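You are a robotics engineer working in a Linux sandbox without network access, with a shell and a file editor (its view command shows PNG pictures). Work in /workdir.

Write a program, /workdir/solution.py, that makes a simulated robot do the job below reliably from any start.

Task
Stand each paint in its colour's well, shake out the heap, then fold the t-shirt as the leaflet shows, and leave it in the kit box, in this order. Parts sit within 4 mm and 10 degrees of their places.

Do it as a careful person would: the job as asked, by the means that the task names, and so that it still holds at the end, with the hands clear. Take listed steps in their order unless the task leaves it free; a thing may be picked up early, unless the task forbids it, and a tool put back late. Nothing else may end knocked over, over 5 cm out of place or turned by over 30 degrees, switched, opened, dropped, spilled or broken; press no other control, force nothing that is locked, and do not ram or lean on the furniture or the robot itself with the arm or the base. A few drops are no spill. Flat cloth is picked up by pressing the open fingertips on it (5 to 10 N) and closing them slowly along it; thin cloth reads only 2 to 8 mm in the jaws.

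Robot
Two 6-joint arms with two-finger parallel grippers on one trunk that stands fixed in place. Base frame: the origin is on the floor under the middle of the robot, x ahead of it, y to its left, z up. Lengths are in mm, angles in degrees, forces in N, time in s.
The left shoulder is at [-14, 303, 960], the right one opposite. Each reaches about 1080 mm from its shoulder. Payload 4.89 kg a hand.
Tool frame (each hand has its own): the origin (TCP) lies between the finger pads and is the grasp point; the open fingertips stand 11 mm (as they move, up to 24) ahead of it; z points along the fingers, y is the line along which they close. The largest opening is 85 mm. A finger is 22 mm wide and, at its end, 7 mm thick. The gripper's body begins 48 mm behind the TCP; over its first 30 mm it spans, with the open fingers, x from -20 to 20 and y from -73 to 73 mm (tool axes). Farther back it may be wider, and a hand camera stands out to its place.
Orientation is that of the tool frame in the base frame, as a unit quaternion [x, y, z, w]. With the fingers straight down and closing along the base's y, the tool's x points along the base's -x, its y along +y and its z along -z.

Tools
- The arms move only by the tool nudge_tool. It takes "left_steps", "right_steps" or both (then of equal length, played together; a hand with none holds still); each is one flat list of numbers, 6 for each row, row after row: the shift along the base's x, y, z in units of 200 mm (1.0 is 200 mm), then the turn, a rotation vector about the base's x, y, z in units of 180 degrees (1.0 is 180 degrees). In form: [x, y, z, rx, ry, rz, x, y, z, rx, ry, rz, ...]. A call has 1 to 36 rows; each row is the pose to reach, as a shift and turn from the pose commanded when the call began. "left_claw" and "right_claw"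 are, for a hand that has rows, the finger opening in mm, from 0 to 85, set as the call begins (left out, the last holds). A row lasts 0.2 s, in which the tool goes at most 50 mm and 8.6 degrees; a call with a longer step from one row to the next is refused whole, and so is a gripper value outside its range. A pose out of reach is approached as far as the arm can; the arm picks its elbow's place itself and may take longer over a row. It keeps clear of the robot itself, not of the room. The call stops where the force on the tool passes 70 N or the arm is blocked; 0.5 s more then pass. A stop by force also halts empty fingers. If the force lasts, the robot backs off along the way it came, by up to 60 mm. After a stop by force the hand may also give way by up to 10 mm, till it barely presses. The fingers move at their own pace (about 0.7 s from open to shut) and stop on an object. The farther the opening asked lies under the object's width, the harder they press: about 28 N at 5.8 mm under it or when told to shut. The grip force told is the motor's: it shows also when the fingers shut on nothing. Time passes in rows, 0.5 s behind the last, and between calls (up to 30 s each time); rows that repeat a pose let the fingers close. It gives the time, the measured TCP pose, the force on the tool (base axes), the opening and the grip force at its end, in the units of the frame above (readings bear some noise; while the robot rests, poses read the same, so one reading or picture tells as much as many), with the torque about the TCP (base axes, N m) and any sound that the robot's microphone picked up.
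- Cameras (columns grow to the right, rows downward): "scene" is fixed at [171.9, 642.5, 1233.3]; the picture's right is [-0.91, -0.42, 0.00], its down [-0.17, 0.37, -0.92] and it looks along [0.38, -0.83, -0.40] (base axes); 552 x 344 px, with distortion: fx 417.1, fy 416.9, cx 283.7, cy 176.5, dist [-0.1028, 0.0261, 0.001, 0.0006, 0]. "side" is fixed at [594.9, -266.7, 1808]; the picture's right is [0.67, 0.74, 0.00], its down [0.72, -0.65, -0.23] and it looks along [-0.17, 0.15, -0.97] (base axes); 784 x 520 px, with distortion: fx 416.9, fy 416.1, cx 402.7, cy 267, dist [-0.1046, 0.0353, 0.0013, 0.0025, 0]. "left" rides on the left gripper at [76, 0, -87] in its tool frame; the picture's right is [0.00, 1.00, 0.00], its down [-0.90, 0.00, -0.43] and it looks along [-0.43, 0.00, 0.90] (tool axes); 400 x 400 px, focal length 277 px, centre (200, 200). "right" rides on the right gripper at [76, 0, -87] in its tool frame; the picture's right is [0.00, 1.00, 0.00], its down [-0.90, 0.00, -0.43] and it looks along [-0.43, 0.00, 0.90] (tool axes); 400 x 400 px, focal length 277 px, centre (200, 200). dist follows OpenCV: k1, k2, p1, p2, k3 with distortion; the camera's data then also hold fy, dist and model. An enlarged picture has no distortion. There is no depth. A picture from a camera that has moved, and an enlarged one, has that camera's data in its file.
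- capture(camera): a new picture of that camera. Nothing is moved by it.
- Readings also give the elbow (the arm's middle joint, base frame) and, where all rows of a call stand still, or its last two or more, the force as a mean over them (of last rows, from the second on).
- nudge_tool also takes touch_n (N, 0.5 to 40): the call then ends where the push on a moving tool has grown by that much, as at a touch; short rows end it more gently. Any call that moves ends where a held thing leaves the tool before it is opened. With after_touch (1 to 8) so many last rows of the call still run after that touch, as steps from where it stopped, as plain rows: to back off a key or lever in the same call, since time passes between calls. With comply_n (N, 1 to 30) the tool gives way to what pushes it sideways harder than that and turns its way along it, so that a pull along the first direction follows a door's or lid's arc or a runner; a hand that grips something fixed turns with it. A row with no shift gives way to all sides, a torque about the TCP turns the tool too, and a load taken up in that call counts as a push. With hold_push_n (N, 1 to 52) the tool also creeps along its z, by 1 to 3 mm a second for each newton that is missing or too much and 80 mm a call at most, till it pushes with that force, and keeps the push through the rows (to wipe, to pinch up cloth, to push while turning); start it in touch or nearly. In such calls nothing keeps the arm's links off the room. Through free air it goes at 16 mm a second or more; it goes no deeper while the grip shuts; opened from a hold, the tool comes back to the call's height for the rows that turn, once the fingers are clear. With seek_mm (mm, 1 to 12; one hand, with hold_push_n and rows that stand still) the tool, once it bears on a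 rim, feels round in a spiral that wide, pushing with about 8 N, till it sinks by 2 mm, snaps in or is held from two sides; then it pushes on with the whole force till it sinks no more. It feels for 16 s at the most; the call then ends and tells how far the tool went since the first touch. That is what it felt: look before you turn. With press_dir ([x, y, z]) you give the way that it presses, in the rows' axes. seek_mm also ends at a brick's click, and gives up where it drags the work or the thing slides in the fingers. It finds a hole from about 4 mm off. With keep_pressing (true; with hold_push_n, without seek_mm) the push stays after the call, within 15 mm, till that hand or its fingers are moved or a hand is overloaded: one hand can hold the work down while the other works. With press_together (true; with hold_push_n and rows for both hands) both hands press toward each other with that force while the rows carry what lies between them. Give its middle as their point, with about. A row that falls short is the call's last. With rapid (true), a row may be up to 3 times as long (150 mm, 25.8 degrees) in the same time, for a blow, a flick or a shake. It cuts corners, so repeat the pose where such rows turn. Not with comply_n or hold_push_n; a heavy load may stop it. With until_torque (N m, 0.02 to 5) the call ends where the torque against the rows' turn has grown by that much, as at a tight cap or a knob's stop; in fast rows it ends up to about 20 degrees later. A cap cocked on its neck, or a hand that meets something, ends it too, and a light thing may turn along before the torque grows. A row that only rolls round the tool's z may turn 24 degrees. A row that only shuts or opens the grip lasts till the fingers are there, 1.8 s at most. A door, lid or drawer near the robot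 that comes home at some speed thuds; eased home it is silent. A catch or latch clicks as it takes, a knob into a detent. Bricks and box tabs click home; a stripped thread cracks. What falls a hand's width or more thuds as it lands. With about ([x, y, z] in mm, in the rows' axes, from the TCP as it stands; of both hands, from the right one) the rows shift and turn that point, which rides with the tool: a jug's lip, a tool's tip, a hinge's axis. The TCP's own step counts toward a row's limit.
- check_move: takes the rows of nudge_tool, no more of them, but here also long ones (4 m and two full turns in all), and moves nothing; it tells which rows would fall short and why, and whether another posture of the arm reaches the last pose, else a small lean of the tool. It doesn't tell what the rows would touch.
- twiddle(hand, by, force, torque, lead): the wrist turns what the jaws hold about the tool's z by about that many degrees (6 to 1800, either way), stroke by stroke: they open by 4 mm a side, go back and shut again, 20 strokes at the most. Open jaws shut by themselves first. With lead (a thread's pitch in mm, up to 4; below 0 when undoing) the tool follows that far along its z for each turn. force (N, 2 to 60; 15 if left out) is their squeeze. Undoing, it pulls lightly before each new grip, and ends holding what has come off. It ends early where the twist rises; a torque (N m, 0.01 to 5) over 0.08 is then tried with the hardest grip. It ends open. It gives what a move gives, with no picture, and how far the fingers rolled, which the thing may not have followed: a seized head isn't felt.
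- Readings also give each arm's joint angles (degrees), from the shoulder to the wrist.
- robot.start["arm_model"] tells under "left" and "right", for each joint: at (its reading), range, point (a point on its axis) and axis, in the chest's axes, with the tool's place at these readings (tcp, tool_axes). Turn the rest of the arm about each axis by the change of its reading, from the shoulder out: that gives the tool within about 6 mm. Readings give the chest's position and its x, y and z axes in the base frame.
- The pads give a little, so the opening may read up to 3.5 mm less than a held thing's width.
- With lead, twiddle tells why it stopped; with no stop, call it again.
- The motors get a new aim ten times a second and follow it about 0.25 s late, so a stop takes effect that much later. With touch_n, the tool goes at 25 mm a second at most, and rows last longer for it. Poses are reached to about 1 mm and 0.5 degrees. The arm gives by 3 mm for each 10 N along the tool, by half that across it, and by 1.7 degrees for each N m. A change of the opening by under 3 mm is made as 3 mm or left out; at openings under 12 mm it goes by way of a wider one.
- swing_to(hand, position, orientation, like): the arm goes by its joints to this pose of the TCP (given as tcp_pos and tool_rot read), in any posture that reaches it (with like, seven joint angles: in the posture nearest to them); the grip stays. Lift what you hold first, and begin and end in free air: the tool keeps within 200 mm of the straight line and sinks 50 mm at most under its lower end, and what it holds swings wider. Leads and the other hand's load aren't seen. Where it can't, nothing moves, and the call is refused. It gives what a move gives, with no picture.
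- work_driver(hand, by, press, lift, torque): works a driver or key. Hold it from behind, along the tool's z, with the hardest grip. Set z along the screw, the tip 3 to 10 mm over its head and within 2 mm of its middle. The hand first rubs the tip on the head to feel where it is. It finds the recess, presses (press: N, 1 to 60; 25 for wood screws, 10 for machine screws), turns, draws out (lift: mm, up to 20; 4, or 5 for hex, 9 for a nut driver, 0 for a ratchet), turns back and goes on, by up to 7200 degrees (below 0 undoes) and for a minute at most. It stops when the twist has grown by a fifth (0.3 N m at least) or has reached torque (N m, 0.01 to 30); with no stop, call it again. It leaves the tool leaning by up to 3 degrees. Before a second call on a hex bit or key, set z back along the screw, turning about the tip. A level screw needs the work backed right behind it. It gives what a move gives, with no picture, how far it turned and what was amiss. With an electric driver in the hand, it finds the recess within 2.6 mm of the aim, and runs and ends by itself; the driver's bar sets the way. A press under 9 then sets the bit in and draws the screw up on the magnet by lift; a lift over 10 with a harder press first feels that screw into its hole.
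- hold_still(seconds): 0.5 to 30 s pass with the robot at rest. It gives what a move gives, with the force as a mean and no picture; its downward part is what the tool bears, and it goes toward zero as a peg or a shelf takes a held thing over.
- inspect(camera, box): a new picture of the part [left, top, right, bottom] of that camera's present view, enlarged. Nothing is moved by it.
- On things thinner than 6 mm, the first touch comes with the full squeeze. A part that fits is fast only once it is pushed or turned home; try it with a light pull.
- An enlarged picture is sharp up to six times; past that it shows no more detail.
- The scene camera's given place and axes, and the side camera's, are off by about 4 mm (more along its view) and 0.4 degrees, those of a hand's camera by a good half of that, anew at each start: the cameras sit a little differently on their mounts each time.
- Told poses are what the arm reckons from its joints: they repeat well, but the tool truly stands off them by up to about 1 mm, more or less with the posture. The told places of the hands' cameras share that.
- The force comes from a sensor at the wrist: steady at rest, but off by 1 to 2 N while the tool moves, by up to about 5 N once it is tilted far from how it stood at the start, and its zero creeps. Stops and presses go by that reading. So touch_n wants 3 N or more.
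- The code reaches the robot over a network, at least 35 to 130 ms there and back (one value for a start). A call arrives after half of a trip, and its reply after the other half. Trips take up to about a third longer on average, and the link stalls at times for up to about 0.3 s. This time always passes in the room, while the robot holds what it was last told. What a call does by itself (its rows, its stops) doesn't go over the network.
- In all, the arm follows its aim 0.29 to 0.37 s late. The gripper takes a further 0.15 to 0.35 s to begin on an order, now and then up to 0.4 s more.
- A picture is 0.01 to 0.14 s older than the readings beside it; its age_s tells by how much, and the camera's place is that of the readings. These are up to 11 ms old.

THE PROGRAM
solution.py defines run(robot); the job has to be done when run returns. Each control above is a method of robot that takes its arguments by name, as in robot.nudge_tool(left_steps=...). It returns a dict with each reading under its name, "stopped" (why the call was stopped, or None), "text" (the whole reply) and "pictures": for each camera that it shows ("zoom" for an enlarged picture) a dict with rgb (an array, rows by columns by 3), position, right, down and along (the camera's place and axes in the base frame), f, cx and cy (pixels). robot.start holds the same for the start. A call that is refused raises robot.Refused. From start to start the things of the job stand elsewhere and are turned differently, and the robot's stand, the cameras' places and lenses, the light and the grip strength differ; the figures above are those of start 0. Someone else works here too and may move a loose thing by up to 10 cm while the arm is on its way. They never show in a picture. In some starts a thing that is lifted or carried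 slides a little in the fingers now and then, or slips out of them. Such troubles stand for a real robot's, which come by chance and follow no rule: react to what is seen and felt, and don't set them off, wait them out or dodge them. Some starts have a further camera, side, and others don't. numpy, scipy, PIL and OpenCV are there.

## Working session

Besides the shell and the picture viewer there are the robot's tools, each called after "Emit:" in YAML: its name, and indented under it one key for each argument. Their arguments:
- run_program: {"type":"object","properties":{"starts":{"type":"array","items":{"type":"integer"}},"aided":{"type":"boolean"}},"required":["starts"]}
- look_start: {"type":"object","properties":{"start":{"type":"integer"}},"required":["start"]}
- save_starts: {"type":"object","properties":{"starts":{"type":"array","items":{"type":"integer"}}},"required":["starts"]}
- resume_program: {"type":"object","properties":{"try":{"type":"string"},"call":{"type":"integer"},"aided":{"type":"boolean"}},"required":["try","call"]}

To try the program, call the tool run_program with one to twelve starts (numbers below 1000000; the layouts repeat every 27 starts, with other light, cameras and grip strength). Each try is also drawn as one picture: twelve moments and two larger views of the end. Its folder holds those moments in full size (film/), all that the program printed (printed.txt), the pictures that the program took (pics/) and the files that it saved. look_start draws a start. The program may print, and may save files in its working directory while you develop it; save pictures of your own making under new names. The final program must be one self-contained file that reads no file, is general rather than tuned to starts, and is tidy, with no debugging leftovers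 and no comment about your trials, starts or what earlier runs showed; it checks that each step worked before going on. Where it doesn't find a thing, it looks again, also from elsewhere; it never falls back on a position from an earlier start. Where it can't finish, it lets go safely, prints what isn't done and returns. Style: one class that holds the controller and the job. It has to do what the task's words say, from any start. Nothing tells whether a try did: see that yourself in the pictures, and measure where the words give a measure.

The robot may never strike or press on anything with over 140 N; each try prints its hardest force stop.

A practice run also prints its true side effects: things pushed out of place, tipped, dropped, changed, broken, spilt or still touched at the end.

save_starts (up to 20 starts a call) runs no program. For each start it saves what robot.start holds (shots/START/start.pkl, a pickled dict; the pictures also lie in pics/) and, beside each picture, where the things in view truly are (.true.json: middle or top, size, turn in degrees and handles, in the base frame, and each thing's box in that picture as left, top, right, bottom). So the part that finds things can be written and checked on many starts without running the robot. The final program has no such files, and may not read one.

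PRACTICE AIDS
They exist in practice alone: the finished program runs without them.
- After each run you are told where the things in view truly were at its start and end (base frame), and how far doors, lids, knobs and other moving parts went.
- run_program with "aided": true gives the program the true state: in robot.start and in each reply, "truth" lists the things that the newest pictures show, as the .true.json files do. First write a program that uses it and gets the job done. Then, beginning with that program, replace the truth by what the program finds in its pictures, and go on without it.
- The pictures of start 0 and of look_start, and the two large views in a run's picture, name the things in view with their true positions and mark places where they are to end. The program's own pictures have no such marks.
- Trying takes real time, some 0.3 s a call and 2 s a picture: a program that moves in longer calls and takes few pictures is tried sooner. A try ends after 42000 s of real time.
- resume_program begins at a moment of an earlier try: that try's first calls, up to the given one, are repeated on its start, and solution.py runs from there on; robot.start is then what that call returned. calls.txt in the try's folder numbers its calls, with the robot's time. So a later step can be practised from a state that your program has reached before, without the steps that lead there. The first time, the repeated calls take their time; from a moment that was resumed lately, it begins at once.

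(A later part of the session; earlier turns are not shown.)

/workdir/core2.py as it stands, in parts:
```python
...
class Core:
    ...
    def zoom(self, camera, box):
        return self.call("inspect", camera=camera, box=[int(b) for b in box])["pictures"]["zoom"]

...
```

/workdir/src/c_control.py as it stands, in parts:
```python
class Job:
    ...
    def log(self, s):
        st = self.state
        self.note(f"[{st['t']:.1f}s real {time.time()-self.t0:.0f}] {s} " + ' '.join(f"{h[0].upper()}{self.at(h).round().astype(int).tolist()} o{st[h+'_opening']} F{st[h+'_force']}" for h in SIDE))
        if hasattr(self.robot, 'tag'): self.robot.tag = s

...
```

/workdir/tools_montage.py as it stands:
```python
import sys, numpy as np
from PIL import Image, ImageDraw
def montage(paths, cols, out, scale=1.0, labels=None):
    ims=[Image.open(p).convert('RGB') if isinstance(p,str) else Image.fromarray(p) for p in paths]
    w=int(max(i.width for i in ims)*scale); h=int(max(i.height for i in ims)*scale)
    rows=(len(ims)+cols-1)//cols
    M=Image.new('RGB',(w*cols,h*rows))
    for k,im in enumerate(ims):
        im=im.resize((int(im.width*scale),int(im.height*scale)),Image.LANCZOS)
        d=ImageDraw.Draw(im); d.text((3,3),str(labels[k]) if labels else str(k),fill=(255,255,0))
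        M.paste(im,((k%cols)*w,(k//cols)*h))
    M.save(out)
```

Emit:
run_program:
  starts: [54,56,57,60,61,62,64,66,68,72,73,77]
  aided: true

```text
start 54: the program ran to its end; ended at 119 s after 64 calls; force stops 0; side effects: none; picture: runs/009_start54/film.png
truly, at the start (base frame, mm): kit box middle [421.0, -195.0, 757.0], turned 64.0 degrees; red fabric paint middle [460.0, -141.0, 766.0], turned 64.0 degrees; orange fabric paint middle [468.0, -291.0, 766.0], turned 64.0 degrees; green fabric paint middle [430.0, -199.0, 766.0], turned 64.0 degrees; blue fabric paint middle [530.0, -172.0, 766.0], turned 64.0 degrees; purple fabric paint middle [399.0, -255.0, 766.0], turned 64.0 degrees; black fabric paint middle [503.0, -232.0, 766.0], turned 64.0 degrees; kit box inside top [443.0, -206.0, 745.0], turned 64.0 degrees; yellow t-shirt middle [874.0, -281.0, 772.0], its own corners (two of the hem, then the upper outer ends) [[794.0, -280.0, 741.0], [867.0, -277.0, 741.0], [917.0, -382.0, 741.0], [823.0, -200.0, 741.0]], the middle of its top edge [956.0, -308.0, 745.0], 20% lying open; stamping kit leaflet middle [788.0, 123.0, 873.0], turned -87.0 degrees
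truly, at the end (base frame, mm): kit box middle [421.0, -195.0, 757.0], turned 64.0 degrees; red fabric paint middle [460.0, -141.0, 766.0], turned 64.0 degrees; orange fabric paint middle [468.0, -291.0, 766.0], turned 64.0 degrees; green fabric paint middle [285.0, -151.0, 766.0], turned 64.0 degrees; blue fabric paint middle [530.0, -172.0, 766.0], turned 64.0 degrees; purple fabric paint middle [320.0, -78.0, 766.0], turned 64.0 degrees; black fabric paint middle [503.0, -232.0, 766.0], turned 64.0 degrees; kit box inside top [443.0, -206.0, 745.0], turned 64.0 degrees; yellow t-shirt middle [874.0, -281.0, 772.0], its own corners (two of the hem, then the upper outer ends) [[794.0, -280.0, 741.0], [867.0, -277.0, 741.0], [917.0, -382.0, 741.0], [823.0, -200.0, 741.0]], the middle of its top edge [956.0, -308.0, 745.0], 20% lying open
EXC

start 56: the program ran to its end; ended at 416 s after 229 calls; force stops 0; side effects: none; picture: runs/009_start56/film.png
truly, at the start (base frame, mm): kit box middle [521.0, 36.0, 757.0], turned 68.0 degrees; red fabric paint middle [556.0, 93.0, 766.0], turned 68.0 degrees; orange fabric paint middle [575.0, -56.0, 766.0], turned 68.0 degrees; green fabric paint middle [530.0, 32.0, 766.0], turned 68.0 degrees; blue fabric paint middle [628.0, 67.0, 766.0], turned 68.0 degrees; purple fabric paint middle [503.0, -26.0, 766.0], turned 68.0 degrees; black fabric paint middle [605.0, 5.0, 766.0], turned 68.0 degrees; kit box inside top [544.0, 27.0, 745.0], turned 68.0 degrees; yellow t-shirt middle [873.0, 46.0, 772.0], its own corners (two of the hem, then the upper outer ends) [[799.0, 18.0, 741.0], [866.0, 47.0, 741.0], [949.0, -34.0, 741.0], [798.0, 103.0, 741.0]], the middle of its top edge [960.0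, 49.0, 745.0], 20% lying open; stamping kit leaflet middle [855.0, 342.0, 873.0], turned -91.0 degrees
truly, at the end (base frame, mm): kit box middle [523.0, 33.0, 757.0], turned 68.0 degrees; red fabric paint middle [354.0, -10.0, 766.0], turned 68.0 degrees; orange fabric paint middle [370.0, 29.0, 766.0], turned 68.0 degrees; green fabric paint middle [385.0, 67.0, 766.0], turned 68.0 degrees; blue fabric paint middle [401.0, 104.0, 766.0], turned 68.0 degrees; purple fabric paint middle [416.0, 143.0, 766.0], turned 72.0 degrees; black fabric paint middle [432.0, 181.0, 766.0], turned 68.0 degrees; kit box inside top [547.0, 24.0, 745.0], turned 68.0 degrees; yellow t-shirt middle [566.0, 14.0, 760.0], its own corners (two of the hem, then the upper outer ends) [[485.0, -13.0, 751.0], [549.0, 139.0, 747.0], [573.0, 62.0, 756.0], [523.0, -19.0, 754.0]], the middle of its top edge [458.0, 81.0, 751.0], 28% lying open; stamping kit leaflet middle [855.0, 342.0, 873.0], turned -91.0 degrees

start 57: the program ran to its end; ended at 377 s after 214 calls; force stops 0; side effects: none; picture: runs/009_start57/film.png
truly, at the start (base frame, mm): kit box middle [600.0, -18.0, 757.0], turned 1.0 degrees; red fabric paint middle [666.0, -29.0, 766.0], turned 1.0 degrees; orange fabric paint middle [535.0, -102.0, 766.0], turned 1.0 degrees; green fabric paint middle [600.0, -28.0, 766.0], turned 1.0 degrees; blue fabric paint middle [669.0, -105.0, 766.0], turned 1.0 degrees; purple fabric paint middle [536.0, -24.0, 766.0], turned 1.0 degrees; black fabric paint middle [603.0, -108.0, 766.0], turned 1.0 degrees; kit box inside top [600.0, -43.0, 745.0], turned 1.0 degrees; yellow t-shirt middle [955.0, -121.0, 772.0], its own corners (two of the hem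, then the upper outer ends) [[876.0, -110.0, 741.0], [949.0, -116.0, 741.0], [985.0, -227.0, 741.0], [915.0, -35.0, 741.0]], the middle of its top edge [1033.0, -159.0, 745.0], 20% lying open; stamping kit leaflet middle [880.0, 286.0, 873.0], turned -84.0 degrees
truly, at the end (base frame, mm): kit box middle [591.0, -16.0, 757.0], turned -3.0 degrees; red fabric paint middle [496.0, 131.0, 766.0], turned -6.0 degrees; orange fabric paint middle [537.0, 129.0, 766.0], turned -8.0 degrees; green fabric paint middle [577.0, 126.0, 766.0], turned -7.0 degrees; blue fabric paint middle [618.0, 124.0, 766.0], turned -5.0 degrees; purple fabric paint middle [660.0, 122.0, 766.0], turned -1.0 degrees; black fabric paint middle [701.0, 120.0, 766.0], turned -1.0 degrees; kit box inside top [589.0, -41.0, 745.0], turned -3.0 degrees; yellow t-shirt middle [647.0, -102.0, 766.0], its own corners (two of the hem, then the upper outer ends) [[551.0, 37.0, 768.0], [656.0, 17.0, 771.0], [719.0, -153.0, 801.0], [686.0, -171.0, 765.0]], the middle of its top edge [744.0, -239.0, 749.0], 37% lying open

start 60: the program ran to its end; ended at 461 s after 258 calls; force stops 0; side effects: none; picture: runs/009_start60/film.png
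truly, at the start (base frame, mm): kit box middle [454.0, -55.0, 757.0], turned -175.0 degrees; red fabric paint middle [387.0, -49.0, 766.0], turned -175.0 degrees; orange fabric paint middle [513.0, 34.0, 766.0], turned -175.0 degrees; green fabric paint middle [453.0, -45.0, 766.0], turned -175.0 degrees; blue fabric paint middle [379.0, 27.0, 766.0], turned -175.0 degrees; purple fabric paint middle [517.0, -44.0, 766.0], turned -175.0 degrees; black fabric paint middle [445.0, 34.0, 766.0], turned -175.0 degrees; kit box inside top [452.0, -30.0, 745.0], turned -175.0 degrees; yellow t-shirt middle [879.0, -109.0, 772.0], its own corners (two of the hem, then the upper outer ends) [[805.0, -138.0, 741.0], [871.0, -108.0, 741.0], [956.0, -188.0, 741.0], [803.0, -53.0, 741.0]], the middle of its top edge [966.0, -105.0, 745.0], 20% lying open; stamping kit leaflet middle [836.0, 192.0, 873.0], turned -104.0 degrees
truly, at the end (base frame, mm): kit box middle [456.0, -54.0, 757.0], turned -176.0 degrees; red fabric paint middle [569.0, -187.0, 766.0], turned -175.0 degrees; orange fabric paint middle [529.0, -190.0, 766.0], turned -177.0 degrees; green fabric paint middle [487.0, -192.0, 766.0], turned -173.0 degrees; blue fabric paint middle [446.0, -197.0, 766.0], turned -178.0 degrees; purple fabric paint middle [405.0, -199.0, 766.0], turned -177.0 degrees; black fabric paint middle [364.0, -202.0, 766.0], turned -178.0 degrees; kit box inside top [454.0, -29.0, 745.0], turned -176.0 degrees; yellow t-shirt middle [449.0, -1.0, 759.0], its own corners (two of the hem, then the upper outer ends) [[499.0, -95.0, 754.0], [403.0, -82.0, 749.0], [384.0, -16.0, 757.0], [482.0, -33.0, 760.0]], the middle of its top edge [467.0, -115.0, 747.0], 27% lying open

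start 61: the program ran to its end; ended at 415 s after 232 calls; force stops 1, the hardest at 70 N; side effects: none; picture: runs/009_start61/film.png
truly, at the start (base frame, mm): kit box middle [353.0, 42.0, 757.0], turned -13.0 degrees; red fabric paint middle [415.0, 15.0, 766.0], turned -13.0 degrees; orange fabric paint middle [270.0, -24.0, 766.0], turned -13.0 degrees; green fabric paint middle [351.0, 32.0, 766.0], turned -13.0 degrees; blue fabric paint middle [399.0, -59.0, 766.0], turned -13.0 degrees; purple fabric paint middle [290.0, 51.0, 766.0], turned -13.0 degrees; black fabric paint middle [334.0, -46.0, 766.0], turned -13.0 degrees; kit box inside top [347.0, 18.0, 745.0], turned -13.0 degrees; yellow t-shirt middle [855.0, -136.0, 772.0], its own corners (two of the hem, then the upper outer ends) [[777.0, -147.0, 741.0], [848.0, -133.0, 741.0], [912.0, -231.0, 741.0], [795.0, -64.0, 741.0]], the middle of its top edge [941.0, -153.0, 745.0], 21% lying open; stamping kit leaflet middle [754.0, 343.0, 873.0], turned -105.0 degrees
truly, at the end (base frame, mm): kit box middle [349.0, 45.0, 757.0], turned -13.0 degrees; red fabric paint middle [281.0, 206.0, 766.0], turned -14.0 degrees; orange fabric paint middle [321.0, 197.0, 766.0], turned -13.0 degrees; green fabric paint middle [361.0, 188.0, 766.0], turned -14.0 degrees; blue fabric paint middle [401.0, 178.0, 766.0], turned -12.0 degrees; purple fabric paint middle [441.0, 169.0, 766.0], turned -12.0 degrees; black fabric paint middle [481.0, 160.0, 766.0], turned -13.0 degrees; kit box inside top [344.0, 21.0, 745.0], turned -13.0 degrees; yellow t-shirt middle [356.0, 7.0, 767.0], its own corners (two of the hem, then the upper outer ends) [[275.0, 140.0, 775.0], [476.0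, 107.0, 757.0], [382.0, 20.0, 761.0], [309.0, -92.0, 749.0]], the middle of its top edge [409.0, 64.0, 762.0], 29% lying open; stamping kit leaflet middle [758.0, 340.0, 873.0], turned -103.0 degrees

start 62: the program ran to its end; ended at 395 s after 214 calls; force stops 0; side effects: none; picture: runs/009_start62/film.png
truly, at the start (base frame, mm): kit box middle [429.0, 59.0, 757.0], turned -90.0 degrees; red fabric paint middle [418.0, -7.0, 766.0], turned -90.0 degrees; orange fabric paint middle [345.0, 124.0, 766.0], turned -90.0 degrees; green fabric paint middle [419.0, 59.0, 766.0], turned -90.0 degrees; blue fabric paint middle [342.0, -10.0, 766.0], turned -90.0 degrees; purple fabric paint middle [423.0, 123.0, 766.0], turned -90.0 degrees; black fabric paint middle [339.0, 56.0, 766.0], turned -90.0 degrees; kit box inside top [404.0, 59.0, 745.0], turned -90.0 degrees; yellow t-shirt middle [862.0, 17.0, 772.0], its own corners (two of the hem, then the upper outer ends) [[787.0, -9.0, 741.0], [855.0, 18.0, 741.0], [936.0, -65.0, 741.0], [789.0, 76.0, 741.0]], the middle of its top edge [949.0, 17.0, 745.0], 21% lying open; stamping kit leaflet middle [826.0, 462.0, 873.0], turned -94.0 degrees
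truly, at the end (base frame, mm): kit box middle [428.0, 59.0, 757.0], turned -90.0 degrees; red fabric paint middle [568.0, 162.0, 766.0], turned -89.0 degrees; orange fabric paint middle [568.0, 121.0, 766.0], turned -91.0 degrees; green fabric paint middle [568.0, 79.0, 766.0], turned -92.0 degrees; blue fabric paint middle [568.0, 38.0, 766.0], turned -92.0 degrees; purple fabric paint middle [569.0, -3.0, 766.0], turned -91.0 degrees; black fabric paint middle [569.0, -44.0, 766.0], turned -89.0 degrees; kit box inside top [403.0, 59.0, 745.0], turned -90.0 degrees; yellow t-shirt middle [379.0, 68.0, 759.0], its own corners (two of the hem, then the upper outer ends) [[475.0, 137.0, 750.0], [471.0, -1.0, 752.0], [426.0, -37.0, 765.0], [416.0, 122.0, 755.0]], the middle of its top edge [494.0, 75.0, 747.0], 29% lying open; stamping kit leaflet middle [826.0, 462.0, 873.0], turned -94.0 degrees

start 64: the program ran to its end; ended at 408 s after 234 calls; force stops 1, the hardest at 82 N; side effects: none; picture: runs/009_start64/film.png
truly, at the start (base frame, mm): kit box middle [384.0, 23.0, 757.0], turned -162.0 degrees; red fabric paint middle [317.0, 15.0, 766.0], turned -162.0 degrees; orange fabric paint middle [421.0, 123.0, 766.0], turned -162.0 degrees; green fabric paint middle [381.0, 33.0, 766.0], turned -162.0 degrees; blue fabric paint middle [292.0, 87.0, 766.0], turned -162.0 degrees; purple fabric paint middle [443.0, 48.0, 766.0], turned -162.0 degrees; black fabric paint middle [354.0, 108.0, 766.0], turned -162.0 degrees; kit box inside top [376.0, 47.0, 745.0], turned -162.0 degrees; yellow t-shirt middle [839.0, -71.0, 772.0], its own corners (two of the hem, then the upper outer ends) [[762.0, -89.0, 741.0], [832.0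, -69.0, 741.0], [904.0, -161.0, 741.0], [773.0, -4.0, 741.0]], the middle of its top edge [926.0, -80.0, 745.0], 21% lying open; stamping kit leaflet middle [764.0, 310.0, 873.0], turned -105.0 degrees
truly, at the end (base frame, mm): kit box middle [395.0, 26.0, 757.0], turned -162.0 degrees; red fabric paint middle [536.0, -78.0, 766.0], turned -162.0 degrees; orange fabric paint middle [496.0, -90.0, 766.0], turned -162.0 degrees; green fabric paint middle [456.0, -102.0, 766.0], turned -160.0 degrees; blue fabric paint middle [418.0, -115.0, 766.0], turned -160.0 degrees; purple fabric paint middle [379.0, -127.0, 766.0], turned -160.0 degrees; black fabric paint middle [339.0, -140.0, 766.0], turned -160.0 degrees; kit box inside top [387.0, 50.0, 745.0], turned -162.0 degrees; yellow t-shirt middle [372.0, 34.0, 766.0], its own corners (two of the hem, then the upper outer ends) [[509.0, -8.0, 772.0], [319.0, -109.0, 756.0], [344.0, -5.0, 763.0], [390.0, 77.0, 766.0]], the middle of its top edge [327.0, -13.0, 785.0], 28% lying open; stamping kit leaflet middle [781.0, 306.0, 873.0], turned -102.0 degrees

start 66: the program ran to its end; ended at 450 s after 254 calls; force stops 1, the hardest at 114 N; side effects: none; picture: runs/009_start66/film.png
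truly, at the start (base frame, mm): kit box middle [359.0, -24.0, 757.0], turned 90.0 degrees; red fabric paint middle [372.0, 42.0, 766.0], turned 90.0 degrees; orange fabric paint middle [443.0, -91.0, 766.0], turned 90.0 degrees; green fabric paint middle [369.0, -24.0, 766.0], turned 90.0 degrees; blue fabric paint middle [448.0, 43.0, 766.0], turned 90.0 degrees; purple fabric paint middle [365.0, -88.0, 766.0], turned 90.0 degrees; black fabric paint middle [449.0, -23.0, 766.0], turned 90.0 degrees; kit box inside top [384.0, -24.0, 745.0], turned 90.0 degrees; yellow t-shirt middle [821.0, -130.0, 772.0], its own corners (two of the hem, then the upper outer ends) [[742.0, -127.0, 741.0], [815.0, -125.0, 741.0], [861.0, -233.0, 741.0], [774.0, -48.0, 741.0]], the middle of its top edge [902.0, -160.0, 745.0], 20% lying open; stamping kit leaflet middle [786.0, 276.0, 873.0], turned -94.0 degrees
truly, at the end (base frame, mm): kit box middle [419.0, 210.0, 757.0], turned -90.0 degrees; red fabric paint middle [559.0, 313.0, 766.0], turned -93.0 degrees; orange fabric paint middle [559.0, 272.0, 766.0], turned -96.0 degrees; green fabric paint middle [560.0, 231.0, 766.0], turned -98.0 degrees; blue fabric paint middle [561.0, 190.0, 766.0], turned -91.0 degrees; purple fabric paint middle [561.0, 149.0, 766.0], turned -93.0 degrees; black fabric paint middle [561.0, 108.0, 766.0], turned -96.0 degrees; kit box inside top [394.0, 210.0, 745.0], turned -90.0 degrees; yellow t-shirt middle [310.0, -41.0, 754.0], its own corners (two of the hem, then the upper outer ends) [[204.0, -34.0, 743.0], [192.0, -83.0, 743.0], [302.0, -74.0, 755.0], [302.0, 14.0, 756.0]], the middle of its top edge [211.0, -40.0, 742.0], 25% lying open

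start 68: the program ran to its end; ended at 377 s after 220 calls; force stops 0; side effects: none; picture: runs/009_start68/film.png
truly, at the start (base frame, mm): kit box middle [543.0, 123.0, 757.0], turned 156.0 degrees; red fabric paint middle [488.0, 161.0, 766.0], turned 156.0 degrees; orange fabric paint middle [638.0, 172.0, 766.0], turned 156.0 degrees; green fabric paint middle [547.0, 132.0, 766.0], turned 156.0 degrees; blue fabric paint middle [517.0, 231.0, 766.0], turned 156.0 degrees; purple fabric paint middle [604.0, 102.0, 766.0], turned 156.0 degrees; black fabric paint middle [578.0, 206.0, 766.0], turned 156.0 degrees; kit box inside top [553.0, 146.0, 745.0], turned 156.0 degrees; yellow t-shirt middle [891.0, -125.0, 772.0], its own corners (two of the hem, then the upper outer ends) [[813.0, -137.0, 741.0], [884.0, -122.0, 741.0], [949.0, -219.0, 741.0], [829.0, -54.0, 741.0]], the middle of its top edge [977.0, -140.0, 745.0], 20% lying open; stamping kit leaflet middle [858.0, 215.0, 873.0], turned -86.0 degrees
truly, at the end (base frame, mm): kit box middle [542.0, 124.0, 757.0], turned 155.0 degrees; red fabric paint middle [575.0, -46.0, 766.0], turned 156.0 degrees; orange fabric paint middle [538.0, -29.0, 766.0], turned 154.0 degrees; green fabric paint middle [501.0, -12.0, 766.0], turned 156.0 degrees; blue fabric paint middle [465.0, 5.0, 766.0], turned 155.0 degrees; purple fabric paint middle [426.0, 22.0, 766.0], turned 154.0 degrees; black fabric paint middle [389.0, 39.0, 766.0], turned 155.0 degrees; kit box inside top [552.0, 147.0, 745.0], turned 155.0 degrees; yellow t-shirt middle [572.0, 146.0, 771.0], its own corners (two of the hem, then the upper outer ends) [[678.0, 57.0, 771.0], [456.0, 77.0, 765.0], [589.0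, 250.0, 752.0], [621.0, 127.0, 776.0]], the middle of its top edge [571.0, 59.0, 762.0], 29% lying open

start 72: the program ran to its end; ended at 406 s after 217 calls; force stops 0; side effects: none; picture: runs/009_start72/film.png
truly, at the start (base frame, mm): kit box middle [461.0, 93.0, 757.0], turned 38.0 degrees; red fabric paint middle [521.0, 124.0, 766.0], turned 38.0 degrees; orange fabric paint middle [460.0, -14.0, 766.0], turned 38.0 degrees; green fabric paint middle [467.0, 85.0, 766.0], turned 38.0 degrees; blue fabric paint middle [569.0, 65.0, 766.0], turned 38.0 degrees; purple fabric paint middle [414.0, 49.0, 766.0], turned 38.0 degrees; black fabric paint middle [518.0, 23.0, 766.0], turned 38.0 degrees; kit box inside top [476.0, 73.0, 745.0], turned 38.0 degrees; yellow t-shirt middle [933.0, 34.0, 772.0], its own corners (two of the hem, then the upper outer ends) [[854.0, 31.0, 741.0], [926.0, 38.0, 741.0], [981.0, -65.0, 741.0], [879.0, 112.0, 741.0]], the middle of its top edge [1017.0, 11.0, 745.0], 21% lying open; stamping kit leaflet middle [803.0, 419.0, 873.0], turned -85.0 degrees
truly, at the end (base frame, mm): kit box middle [458.0, 89.0, 757.0], turned 37.0 degrees; red fabric paint middle [290.0, 140.0, 766.0], turned 32.0 degrees; orange fabric paint middle [323.0, 164.0, 766.0], turned 33.0 degrees; green fabric paint middle [356.0, 189.0, 766.0], turned 35.0 degrees; blue fabric paint middle [389.0, 213.0, 766.0], turned 34.0 degrees; purple fabric paint middle [422.0, 239.0, 766.0], turned 38.0 degrees; black fabric paint middle [455.0, 264.0, 766.0], turned 41.0 degrees; kit box inside top [473.0, 69.0, 745.0], turned 37.0 degrees; yellow t-shirt middle [490.0, 49.0, 760.0], its own corners (two of the hem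, then the upper outer ends) [[414.0, 89.0, 750.0], [535.0, 158.0, 752.0], [516.0, 64.0, 753.0], [441.0, 56.0, 762.0]], the middle of its top edge [420.0, 148.0, 747.0], 28% lying open; stamping kit leaflet middle [803.0, 419.0, 873.0], turned -85.0 degrees

start 73: the program ran to its end; ended at 150 s after 109 calls; force stops 0; side effects: none; picture: runs/009_start73/film.png
truly, at the start (base frame, mm): kit box middle [468.0, 44.0, 757.0], turned -99.0 degrees; red fabric paint middle [446.0, -19.0, 766.0], turned -99.0 degrees; orange fabric paint middle [396.0, 123.0, 766.0], turned -99.0 degrees; green fabric paint middle [458.0, 46.0, 766.0], turned -99.0 degrees; blue fabric paint middle [370.0, -9.0, 766.0], turned -99.0 degrees; purple fabric paint middle [473.0, 108.0, 766.0], turned -99.0 degrees; black fabric paint middle [379.0, 57.0, 766.0], turned -99.0 degrees; kit box inside top [444.0, 48.0, 745.0], turned -99.0 degrees; yellow t-shirt middle [877.0, -187.0, 772.0], its own corners (two of the hem, then the upper outer ends) [[799.0, -168.0, 741.0], [871.0, -182.0, 741.0], [895.0, -296.0, 741.0], [846.0, -97.0, 741.0]], the middle of its top edge [950.0, -233.0, 745.0], 20% lying open; stamping kit leaflet middle [840.0, 228.0, 873.0], turned -70.0 degrees
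truly, at the end (base frame, mm): kit box middle [487.0, 37.0, 757.0], turned -98.0 degrees; red fabric paint middle [467.0, -27.0, 766.0], turned -98.0 degrees; orange fabric paint middle [413.0, 114.0, 766.0], turned -98.0 degrees; green fabric paint middle [478.0, 38.0, 766.0], turned -98.0 degrees; blue fabric paint middle [391.0, -19.0, 766.0], turned -98.0 degrees; purple fabric paint middle [624.0, -42.0, 774.0], turned -103.0 degrees; black fabric paint middle [398.0, 47.0, 766.0], turned -98.0 degrees; kit box inside top [462.0, 40.0, 745.0], turned -98.0 degrees; yellow t-shirt middle [877.0, -187.0, 772.0], its own corners (two of the hem, then the upper outer ends) [[799.0, -168.0, 741.0], [871.0, -182.0, 741.0], [895.0, -296.0, 741.0], [846.0, -97.0, 741.0]], the middle of its top edge [950.0, -233.0, 745.0], 20% lying open; stamping kit leaflet middle [840.0, 228.0, 873.0], turned -70.0 degrees
EXC

start 77: the program ran to its end; ended at 441 s after 236 calls; force stops 0; side effects: none; picture: runs/009_start77/film.png
truly, at the start (base frame, mm): kit box middle [550.0, 143.0, 757.0], turned -132.0 degrees; red fabric paint middle [497.0, 102.0, 766.0], turned -132.0 degrees; orange fabric paint middle [531.0, 248.0, 766.0], turned -132.0 degrees; green fabric paint middle [542.0, 150.0, 766.0], turned -132.0 degrees; blue fabric paint middle [439.0, 151.0, 766.0], turned -132.0 degrees; purple fabric paint middle [588.0, 195.0, 766.0], turned -132.0 degrees; black fabric paint middle [481.0, 202.0, 766.0], turned -132.0 degrees; kit box inside top [531.0, 160.0, 745.0], turned -132.0 degrees; yellow t-shirt middle [948.0, 6.0, 772.0], its own corners (two of the hem, then the upper outer ends) [[869.0, 10.0, 741.0], [942.0, 11.0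, 741.0], [987.0, -97.0, 741.0], [901.0, 88.0, 745.0]], the middle of its top edge [1029.0, -25.0, 745.0], 21% lying open; stamping kit leaflet middle [903.0, 293.0, 873.0], turned -87.0 degrees
truly, at the end (base frame, mm): kit box middle [552.0, 148.0, 757.0], turned -132.0 degrees; red fabric paint middle [726.0, 130.0, 766.0], turned -134.0 degrees; orange fabric paint middle [699.0, 100.0, 766.0], turned -131.0 degrees; green fabric paint middle [671.0, 69.0, 766.0], turned -130.0 degrees; blue fabric paint middle [643.0, 38.0, 766.0], turned -129.0 degrees; purple fabric paint middle [616.0, 8.0, 766.0], turned -131.0 degrees; black fabric paint middle [588.0, -22.0, 766.0], turned -130.0 degrees; kit box inside top [534.0, 165.0, 745.0], turned -132.0 degrees; yellow t-shirt middle [506.0, 187.0, 762.0], its own corners (two of the hem, then the upper outer ends) [[595.0, 159.0, 747.0], [534.0, 110.0, 751.0], [513.0, 158.0, 759.0], [563.0, 197.0, 761.0]], the middle of its top edge [585.0, 99.0, 747.0], 27% lying open
```

```bash
cd /workdir && cat > mz.py <<'E'
import glob,sys
from tools_montage import montage
import numpy as np
b=sys.argv[1]; starts=sys.argv[2].split(','); n=int(sys.argv[3]); sc=float(sys.argv[4]); first=int(sys.argv[5]) if len(sys.argv)>5 else 0
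ps=[];ls=[]
for s in starts:
    z=sorted(glob.glob(f'runs/{b}_start{s}/pics/*zoom.png'))[first:][:n]
    for k in range(n):
        if k<len(z): ps.append(z[k]); ls.append(s+' '+z[k].split('/')[-1][:3])
        else: ps.append(np.zeros((10,10,3),np.uint8)); ls.append('')
montage(ps,n,'view/m.png',scale=sc,labels=ls)
E
for d in runs/009_*; do echo $d $(ls $d/pics/*zoom.png 2>/dev/null | wc -l) $(tail -1 $d/log.txt | cut -c1-60); done; python mz.py 009 56,57,60,61,62 9 0.5 1
```

```text
runs/009_start54 0
runs/009_start56 7 [412.9s real 4155] HOME [528.4 30.2 68.1] [525.9 32.8 68
runs/009_start57 7 [373.7s real 4326] HOME [594.3 -16.4 -2.9] [ 6.036e+02 -1.7
runs/009_start60 9 [457.3s real 5163] HOME [ 459.2 -53.1 -175.6] [ 457.1 -54.
runs/009_start61 8 [411.9s real 4888] HOME [352.2 45.2 -13.2] [354.5 44.6 -13
runs/009_start62 7 [391.0s real 4115] HOME [425.4 58.1 -89.8] [427.1 57.7 -89
runs/009_start64 8 [405.2s real 4815] HOME [ 397.9 26.7 -162. ] [ 387.1 23.
runs/009_start66 10 [443.3s real 4964] MISS an arm did not get where it was sent
runs/009_start68 7 [374.2s real 4114] HOME [541.7 125.5 155.2] [543. 124.4 155
runs/009_start72 7 [403.6s real 4527] HOME [456.2 86.6 36.7] [459. 90.6 37
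runs/009_start73 0
runs/009_start77 8 [438.4s real 4880] HOME [ 549.8 148.9 -132.2] [ 549.4 143.
```

View /workdir/view/m.png

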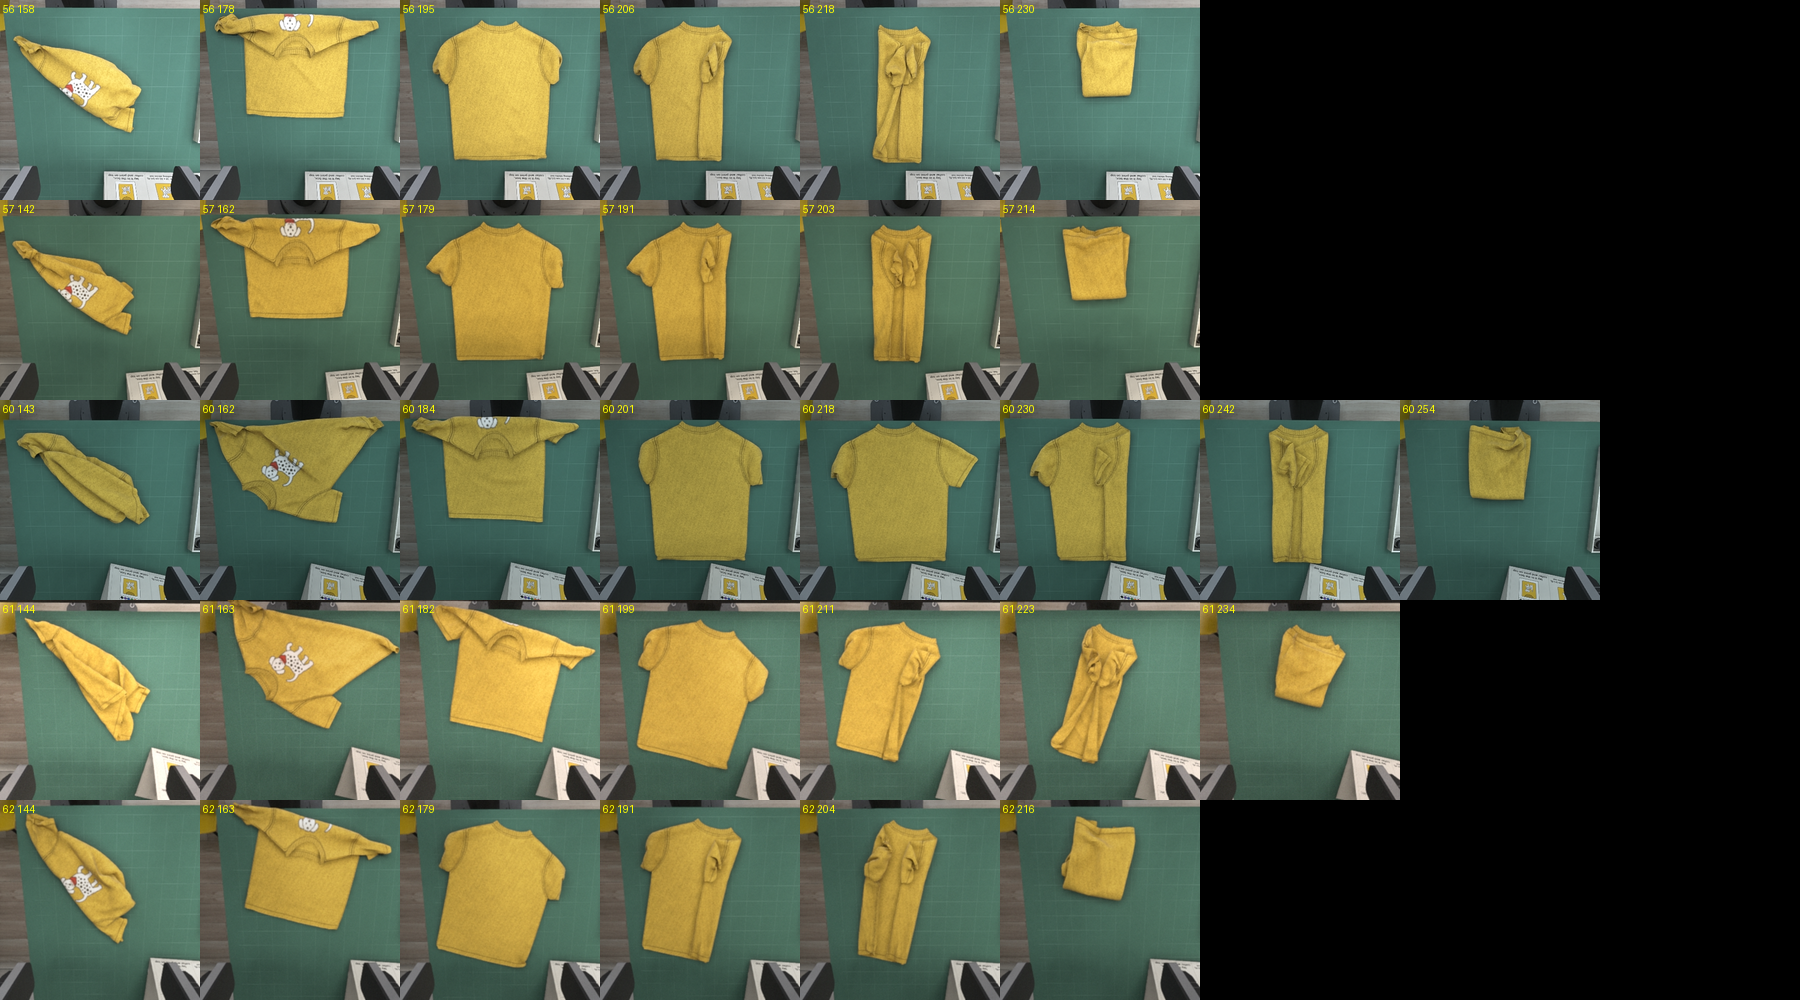

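```bash
cd /workdir && python mz.py 009 64,66,68,72,77 9 0.5 1
```

```text
(no output)
```

View /workdir/view/m.png

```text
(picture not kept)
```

```bash
cd /workdir && cat > lg2.py <<'E'
import sys,re
a,b=sys.argv[1:3]
for d in sys.argv[3:]:
    print('==',d); on=a=='-'; last=None
    for l in open(f'runs/{d}/log.txt'):
        l=l.rstrip()
        if not on and a in l: on=True
        if not on: continue
        l=re.sub(r'np\.float\d+','',l); l=re.sub(r'(\d+\.\d)\d+',r'\1',l); l=re.sub(r' +',' ',l).replace('array','')
        if 'shirt [' in l:
            l=l.replace(', ',',').replace('.0,',',').replace('.0]',']').replace(' shirt',' S')
            if l==last: continue
            last=l
        else:
            l=re.sub(r' F\[[^\]]*\]','',l).replace(', ',',').replace(' real ','/')
            if any(w in l for w in('pressed','seen','shaken','box at','slid','taut')): l=l.split(' L[')[0]
        print(l[:150])
        if b!='-' and b in l: break
E
python lg2.py PARKED HOME 009_start56
```

```text
== 009_start56
[186.4s/427] PARKED [466.2 569. -89.5] L[445,627,1050,90,0,-12] o85.3 R[580,-480,1120,-7,0,0] o85.3
[192.1s/440] seen
 S [[799,18,741],[866,47,741],[949,-34,741],[798,103,741]] [960,49,745] 0.2 851.0
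 hem None [] print 64 area 32696
[196.6s/464] pressed [2.2]
[197.5s/486] pressed [5.]
[198.4s/507] pressed [6.6]
[201.1s/573] pinched L[540,620,1120,22,0,0] o85.3 R[954,-26,771,61,13,23] o2.9
[209.8s/748] shaken
 S [[580,327,928],[653,389,1089],[605,336,1379],[657,389,937]] [585,319,1147] 0.1 1398.0
[214.6s/861] laid L[540,620,1120,22,0,0] o85.3 R[341,-115,776,61,0,0] o2.9
[219.9s/918] seen
 S [[487,153,741],[510,122,764],[330,-127,757],[589,221,741]] [444,36,742] 0.3 787.0
 hem None [] print 0 area 42836
[224.9s/948] pressed [4.7 3.6]
[225.8s/980] pressed [7.2 9.3]
[229.3s/1158] pinched L[590,215,771,35,0,0] o4.7 R[338,-116,770,58,0,0] o4.3
 stopped: stopped in row 14 (right hand): the force on the tool changed by as much as was asked; the commanded pose now
[235.7s/1414] taut 458
[238.6s/1518] shaken
 S [[563,231,906],[559,-40,921],[529,-129,1196],[529,347,1179]] [518,102,1108] 0.1 1214.0
 S [[645,251,841],[648,-53,855],[690,-128,1135],[689,347,1119]] [675,103,1046] 0.2 1153.0
[244.9s/1719] laid L[300,346,772,90,-25,7] o4.7 R[290,-109,774,90,0,0] o4.0
[250.0s/1785] seen
 S [[558,260,742],[546,-61,743],[287,-126,757],[287,330,741]] [363,97,748] 0.6 774.0
 hem [129.6 122.5 -2.4] [(1.2),(1.4),(4.1),(4.1),(4.1),(4.1),(4.1),(4.1),(4.1),(4.1),(4.2),(4.2),(4.2),(4.3),(4.4),(4.4),(4.5),(4.6),(4.7),(4.8),(5.1)
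 top 129.9 cuffs [None,([ 163.3 ,-209.6])]
[255.7s/1809] pressed [4.2 3.7]
[256.6s/1826] pressed [7.8 7.2]
[259.5s/1891] pinched L[552,245,770,-92,0,0] o2.5 R[541,-35,771,88,0,0] o2.5
[265.0s/2001] shaken
 S [[411,272,1260],[419,-38,1263],[446,-74,940],[395,303,940]] [406,116,852] 0.1 1272.0
 S [[226,272,1209],[234,-39,1213],[274,-69,889],[228,304,891]] [255,116,803] 0.1 1222.0
[271.9s/2151] laid L[693,259,774,-90,0,0] o2.5 R[694,-19,774,90,0,0] o2.5
[277.8s/2208] seen
 S [[704,277,749],[711,-41,748],[412,-74,749],[416,295,741]] [285,112,742] 0.9 776.0
 hem [2.8e+02 1.1e+02 2.7e-01] [(1.4),(13.7),(13.7),(13.7),(13.7),(13.8),(13.8),(13.8),(14.7),(14.8),(14.9),(15.2),(19.8),(19.9),(19.9),(22.4),(22.4),
 top 3.0 cuffs [([145.9,166.3]),([ 129.2,-174.4])]
 side 1 [[146.0,166.0],[417.0,144.0]] [[130.0,14.0],[417.0,36.0]]
 plan 0 {'right': (([429.,286.,763.,90.,-0.,0.]),([414.,133.,771.,90.,0.,0.])),'left': (([700.,265.,763.,-90.,0.,-0.]),([700.,157.,771.,-90.,0.,0.]))}
[285.3s/2249] pressed [8.1 5.1]
[289.6s/2384] pinched L[700,265,772,-90,0,0] o2.9 R[428,286,772,90,0,0] o4.0
 S [[700,165,753],[713,-38,748],[414,-74,749],[429,170,762]] [290,116,742] 0.6 783.0
[292.3s/2471] laid L[700,156,772,-90,0,0] o2.9 R[415,135,774,90,0,1] o4.0
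[298.9s/2614] seen
 S [[705,112,756],[713,-39,748],[414,-74,749],[421,163,776]] [290,116,742] 0.6 785.0
 edge 89.7 70.3
 side -1 [[137.0,-174.0],[425.0,-121.0]] [[130.0,-6.0],[425.0,-59.0]]
 plan 0 {'right': (([408.,-57.,763.,86.,0.,0.]),([413.,110.,777.,86.,0.,0.])),'left': (([699.,-24.,763.,-94.,-0.,-0.]),([704.,38.,777.,-94.,0.,0.]))}
[304.8s/2677] pressed [6.7 3.3]
[305.7s/2701] pressed [7.8 6.5]
[309.2s/2841] pinched L[699,-24,770,-94,0,0] o3.6 R[409,-57,772,86,0,0] o6.8
 S [[710,111,755],[702,21,756],[412,98,758],[424,160,776]] [296,111,742] 0.4 784.0
[312.0s/2959] laid L[702,38,778,-94,0,0] o3.6 R[413,110,777,86,0,0] o6.8
[317.8s/3067] seen
 S [[710,112,754],[704,24,742],[420,87,759],[426,159,776]] [297,111,742] 0.4 783.0
 edge -63.0 -63.3
 strip [301. 135. -4.] 425.0
 plan 3 {'left': (([715.,167.,765.,-94.,-1.,-20.]),([326.,202.,781.,-94.,-7.,-14.])),'right': (([707.,46.,763.,86.,0.,0.]),([315.,72.,782.,86.,0.,0.])
[323.1s/3100] pressed [3.4 6.3]
[324.0s/3128] pressed [7. 6.3]
[326.7s/3225] pinched L[715,168,774,-94,-1,-20] o3.6 R[708,46,773,86,0,0] o4.3
 S [[317,151,775],[323,54,760],[399,97,760],[393,169,766]] [285,110,742] 0.2 782.0
[331.4s/3367] laid L[326,202,781,-94,-7,-15] o3.2 R[314,73,782,86,0,0] o4.3
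[337.7s/3457] seen
 S [[293,150,749],[297,58,772],[401,97,760],[396,169,766]] [285,109,742] 0.2 782.0
 packet [288. 141. -4.] ((204.8),(174.4)) ((386.6,138.1),(212.3,178.7),1.1)
[341.3s/3466] box at [466. 569. -90.] goal [470. 396. -90.]
[348.2s/3482] bar L[608,591,770,90,0,0] o54.0 R[580,-480,1119,-6,0,0] o28.4
[350.0s/3490] slid to [470. 396. -90.]
[354.8s/3502] box at [466. 395. -90.] goal [470. 396. -90.]
 plan 1 {'left': (([480.,183.,763.,-94.,-1.,-8.]),([355.,455.,788.,-90.,-8.,-1.])),'right': (([473.,71.,764.,86.,1.,20.]),([351.,327.,787.,90.,1.,20.]
[362.1s/3544] pressed [6.5 7.9]
[364.8s/3648] pinched L[480,183,775,-94,0,-8] o6.1 R[473,71,776,86,1,20] o6.8
[370.5s/3812] over box L[548,453,1064,-90,0,-1] o6.1 R[547,329,1063,90,2,20] o6.8
 S [[528,443,864],[531,301,864],[545,348,948],[532,445,933]] [575,370,832] 0.0 1061.0
[374.5s/3941] laid L[355,455,788,-90,-8,-1] o5.8 R[352,327,787,90,1,20] o6.8
 in box [[-104. -145.]
 [ 112. -145.]
 [ 112. 85.]
 [-104. 85.]]
{'name': 'yellow t-shirt','centre': [423.0,395.0,760.0],'corners': [[328.0,469.0,770.0],[339.0,318.0,769.0],[557.0,320.0,751.0],[545.0,466.0,753.0]],'
[385.7s/4061] box at [466. 395. -90.] goal [526. 33. 68.]
[394.3s/4089] bar L[609,375,771,-90,0,0] o54.0 R[580,-481,1120,-7,0,0] o36.0
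[404.1s/4137] slid to [526. 33. 68.]
[412.9s/4155] box at [528. 30. 68.] goal [526. 33. 68.]
[412.9s/4155] HOME [528.4 30.2 68.1] [525.9 32.8 68.4] L[529,-29,1049,-112,4,11] o85.3 R[580,-481,1120,-7,0,0] o36.0
```

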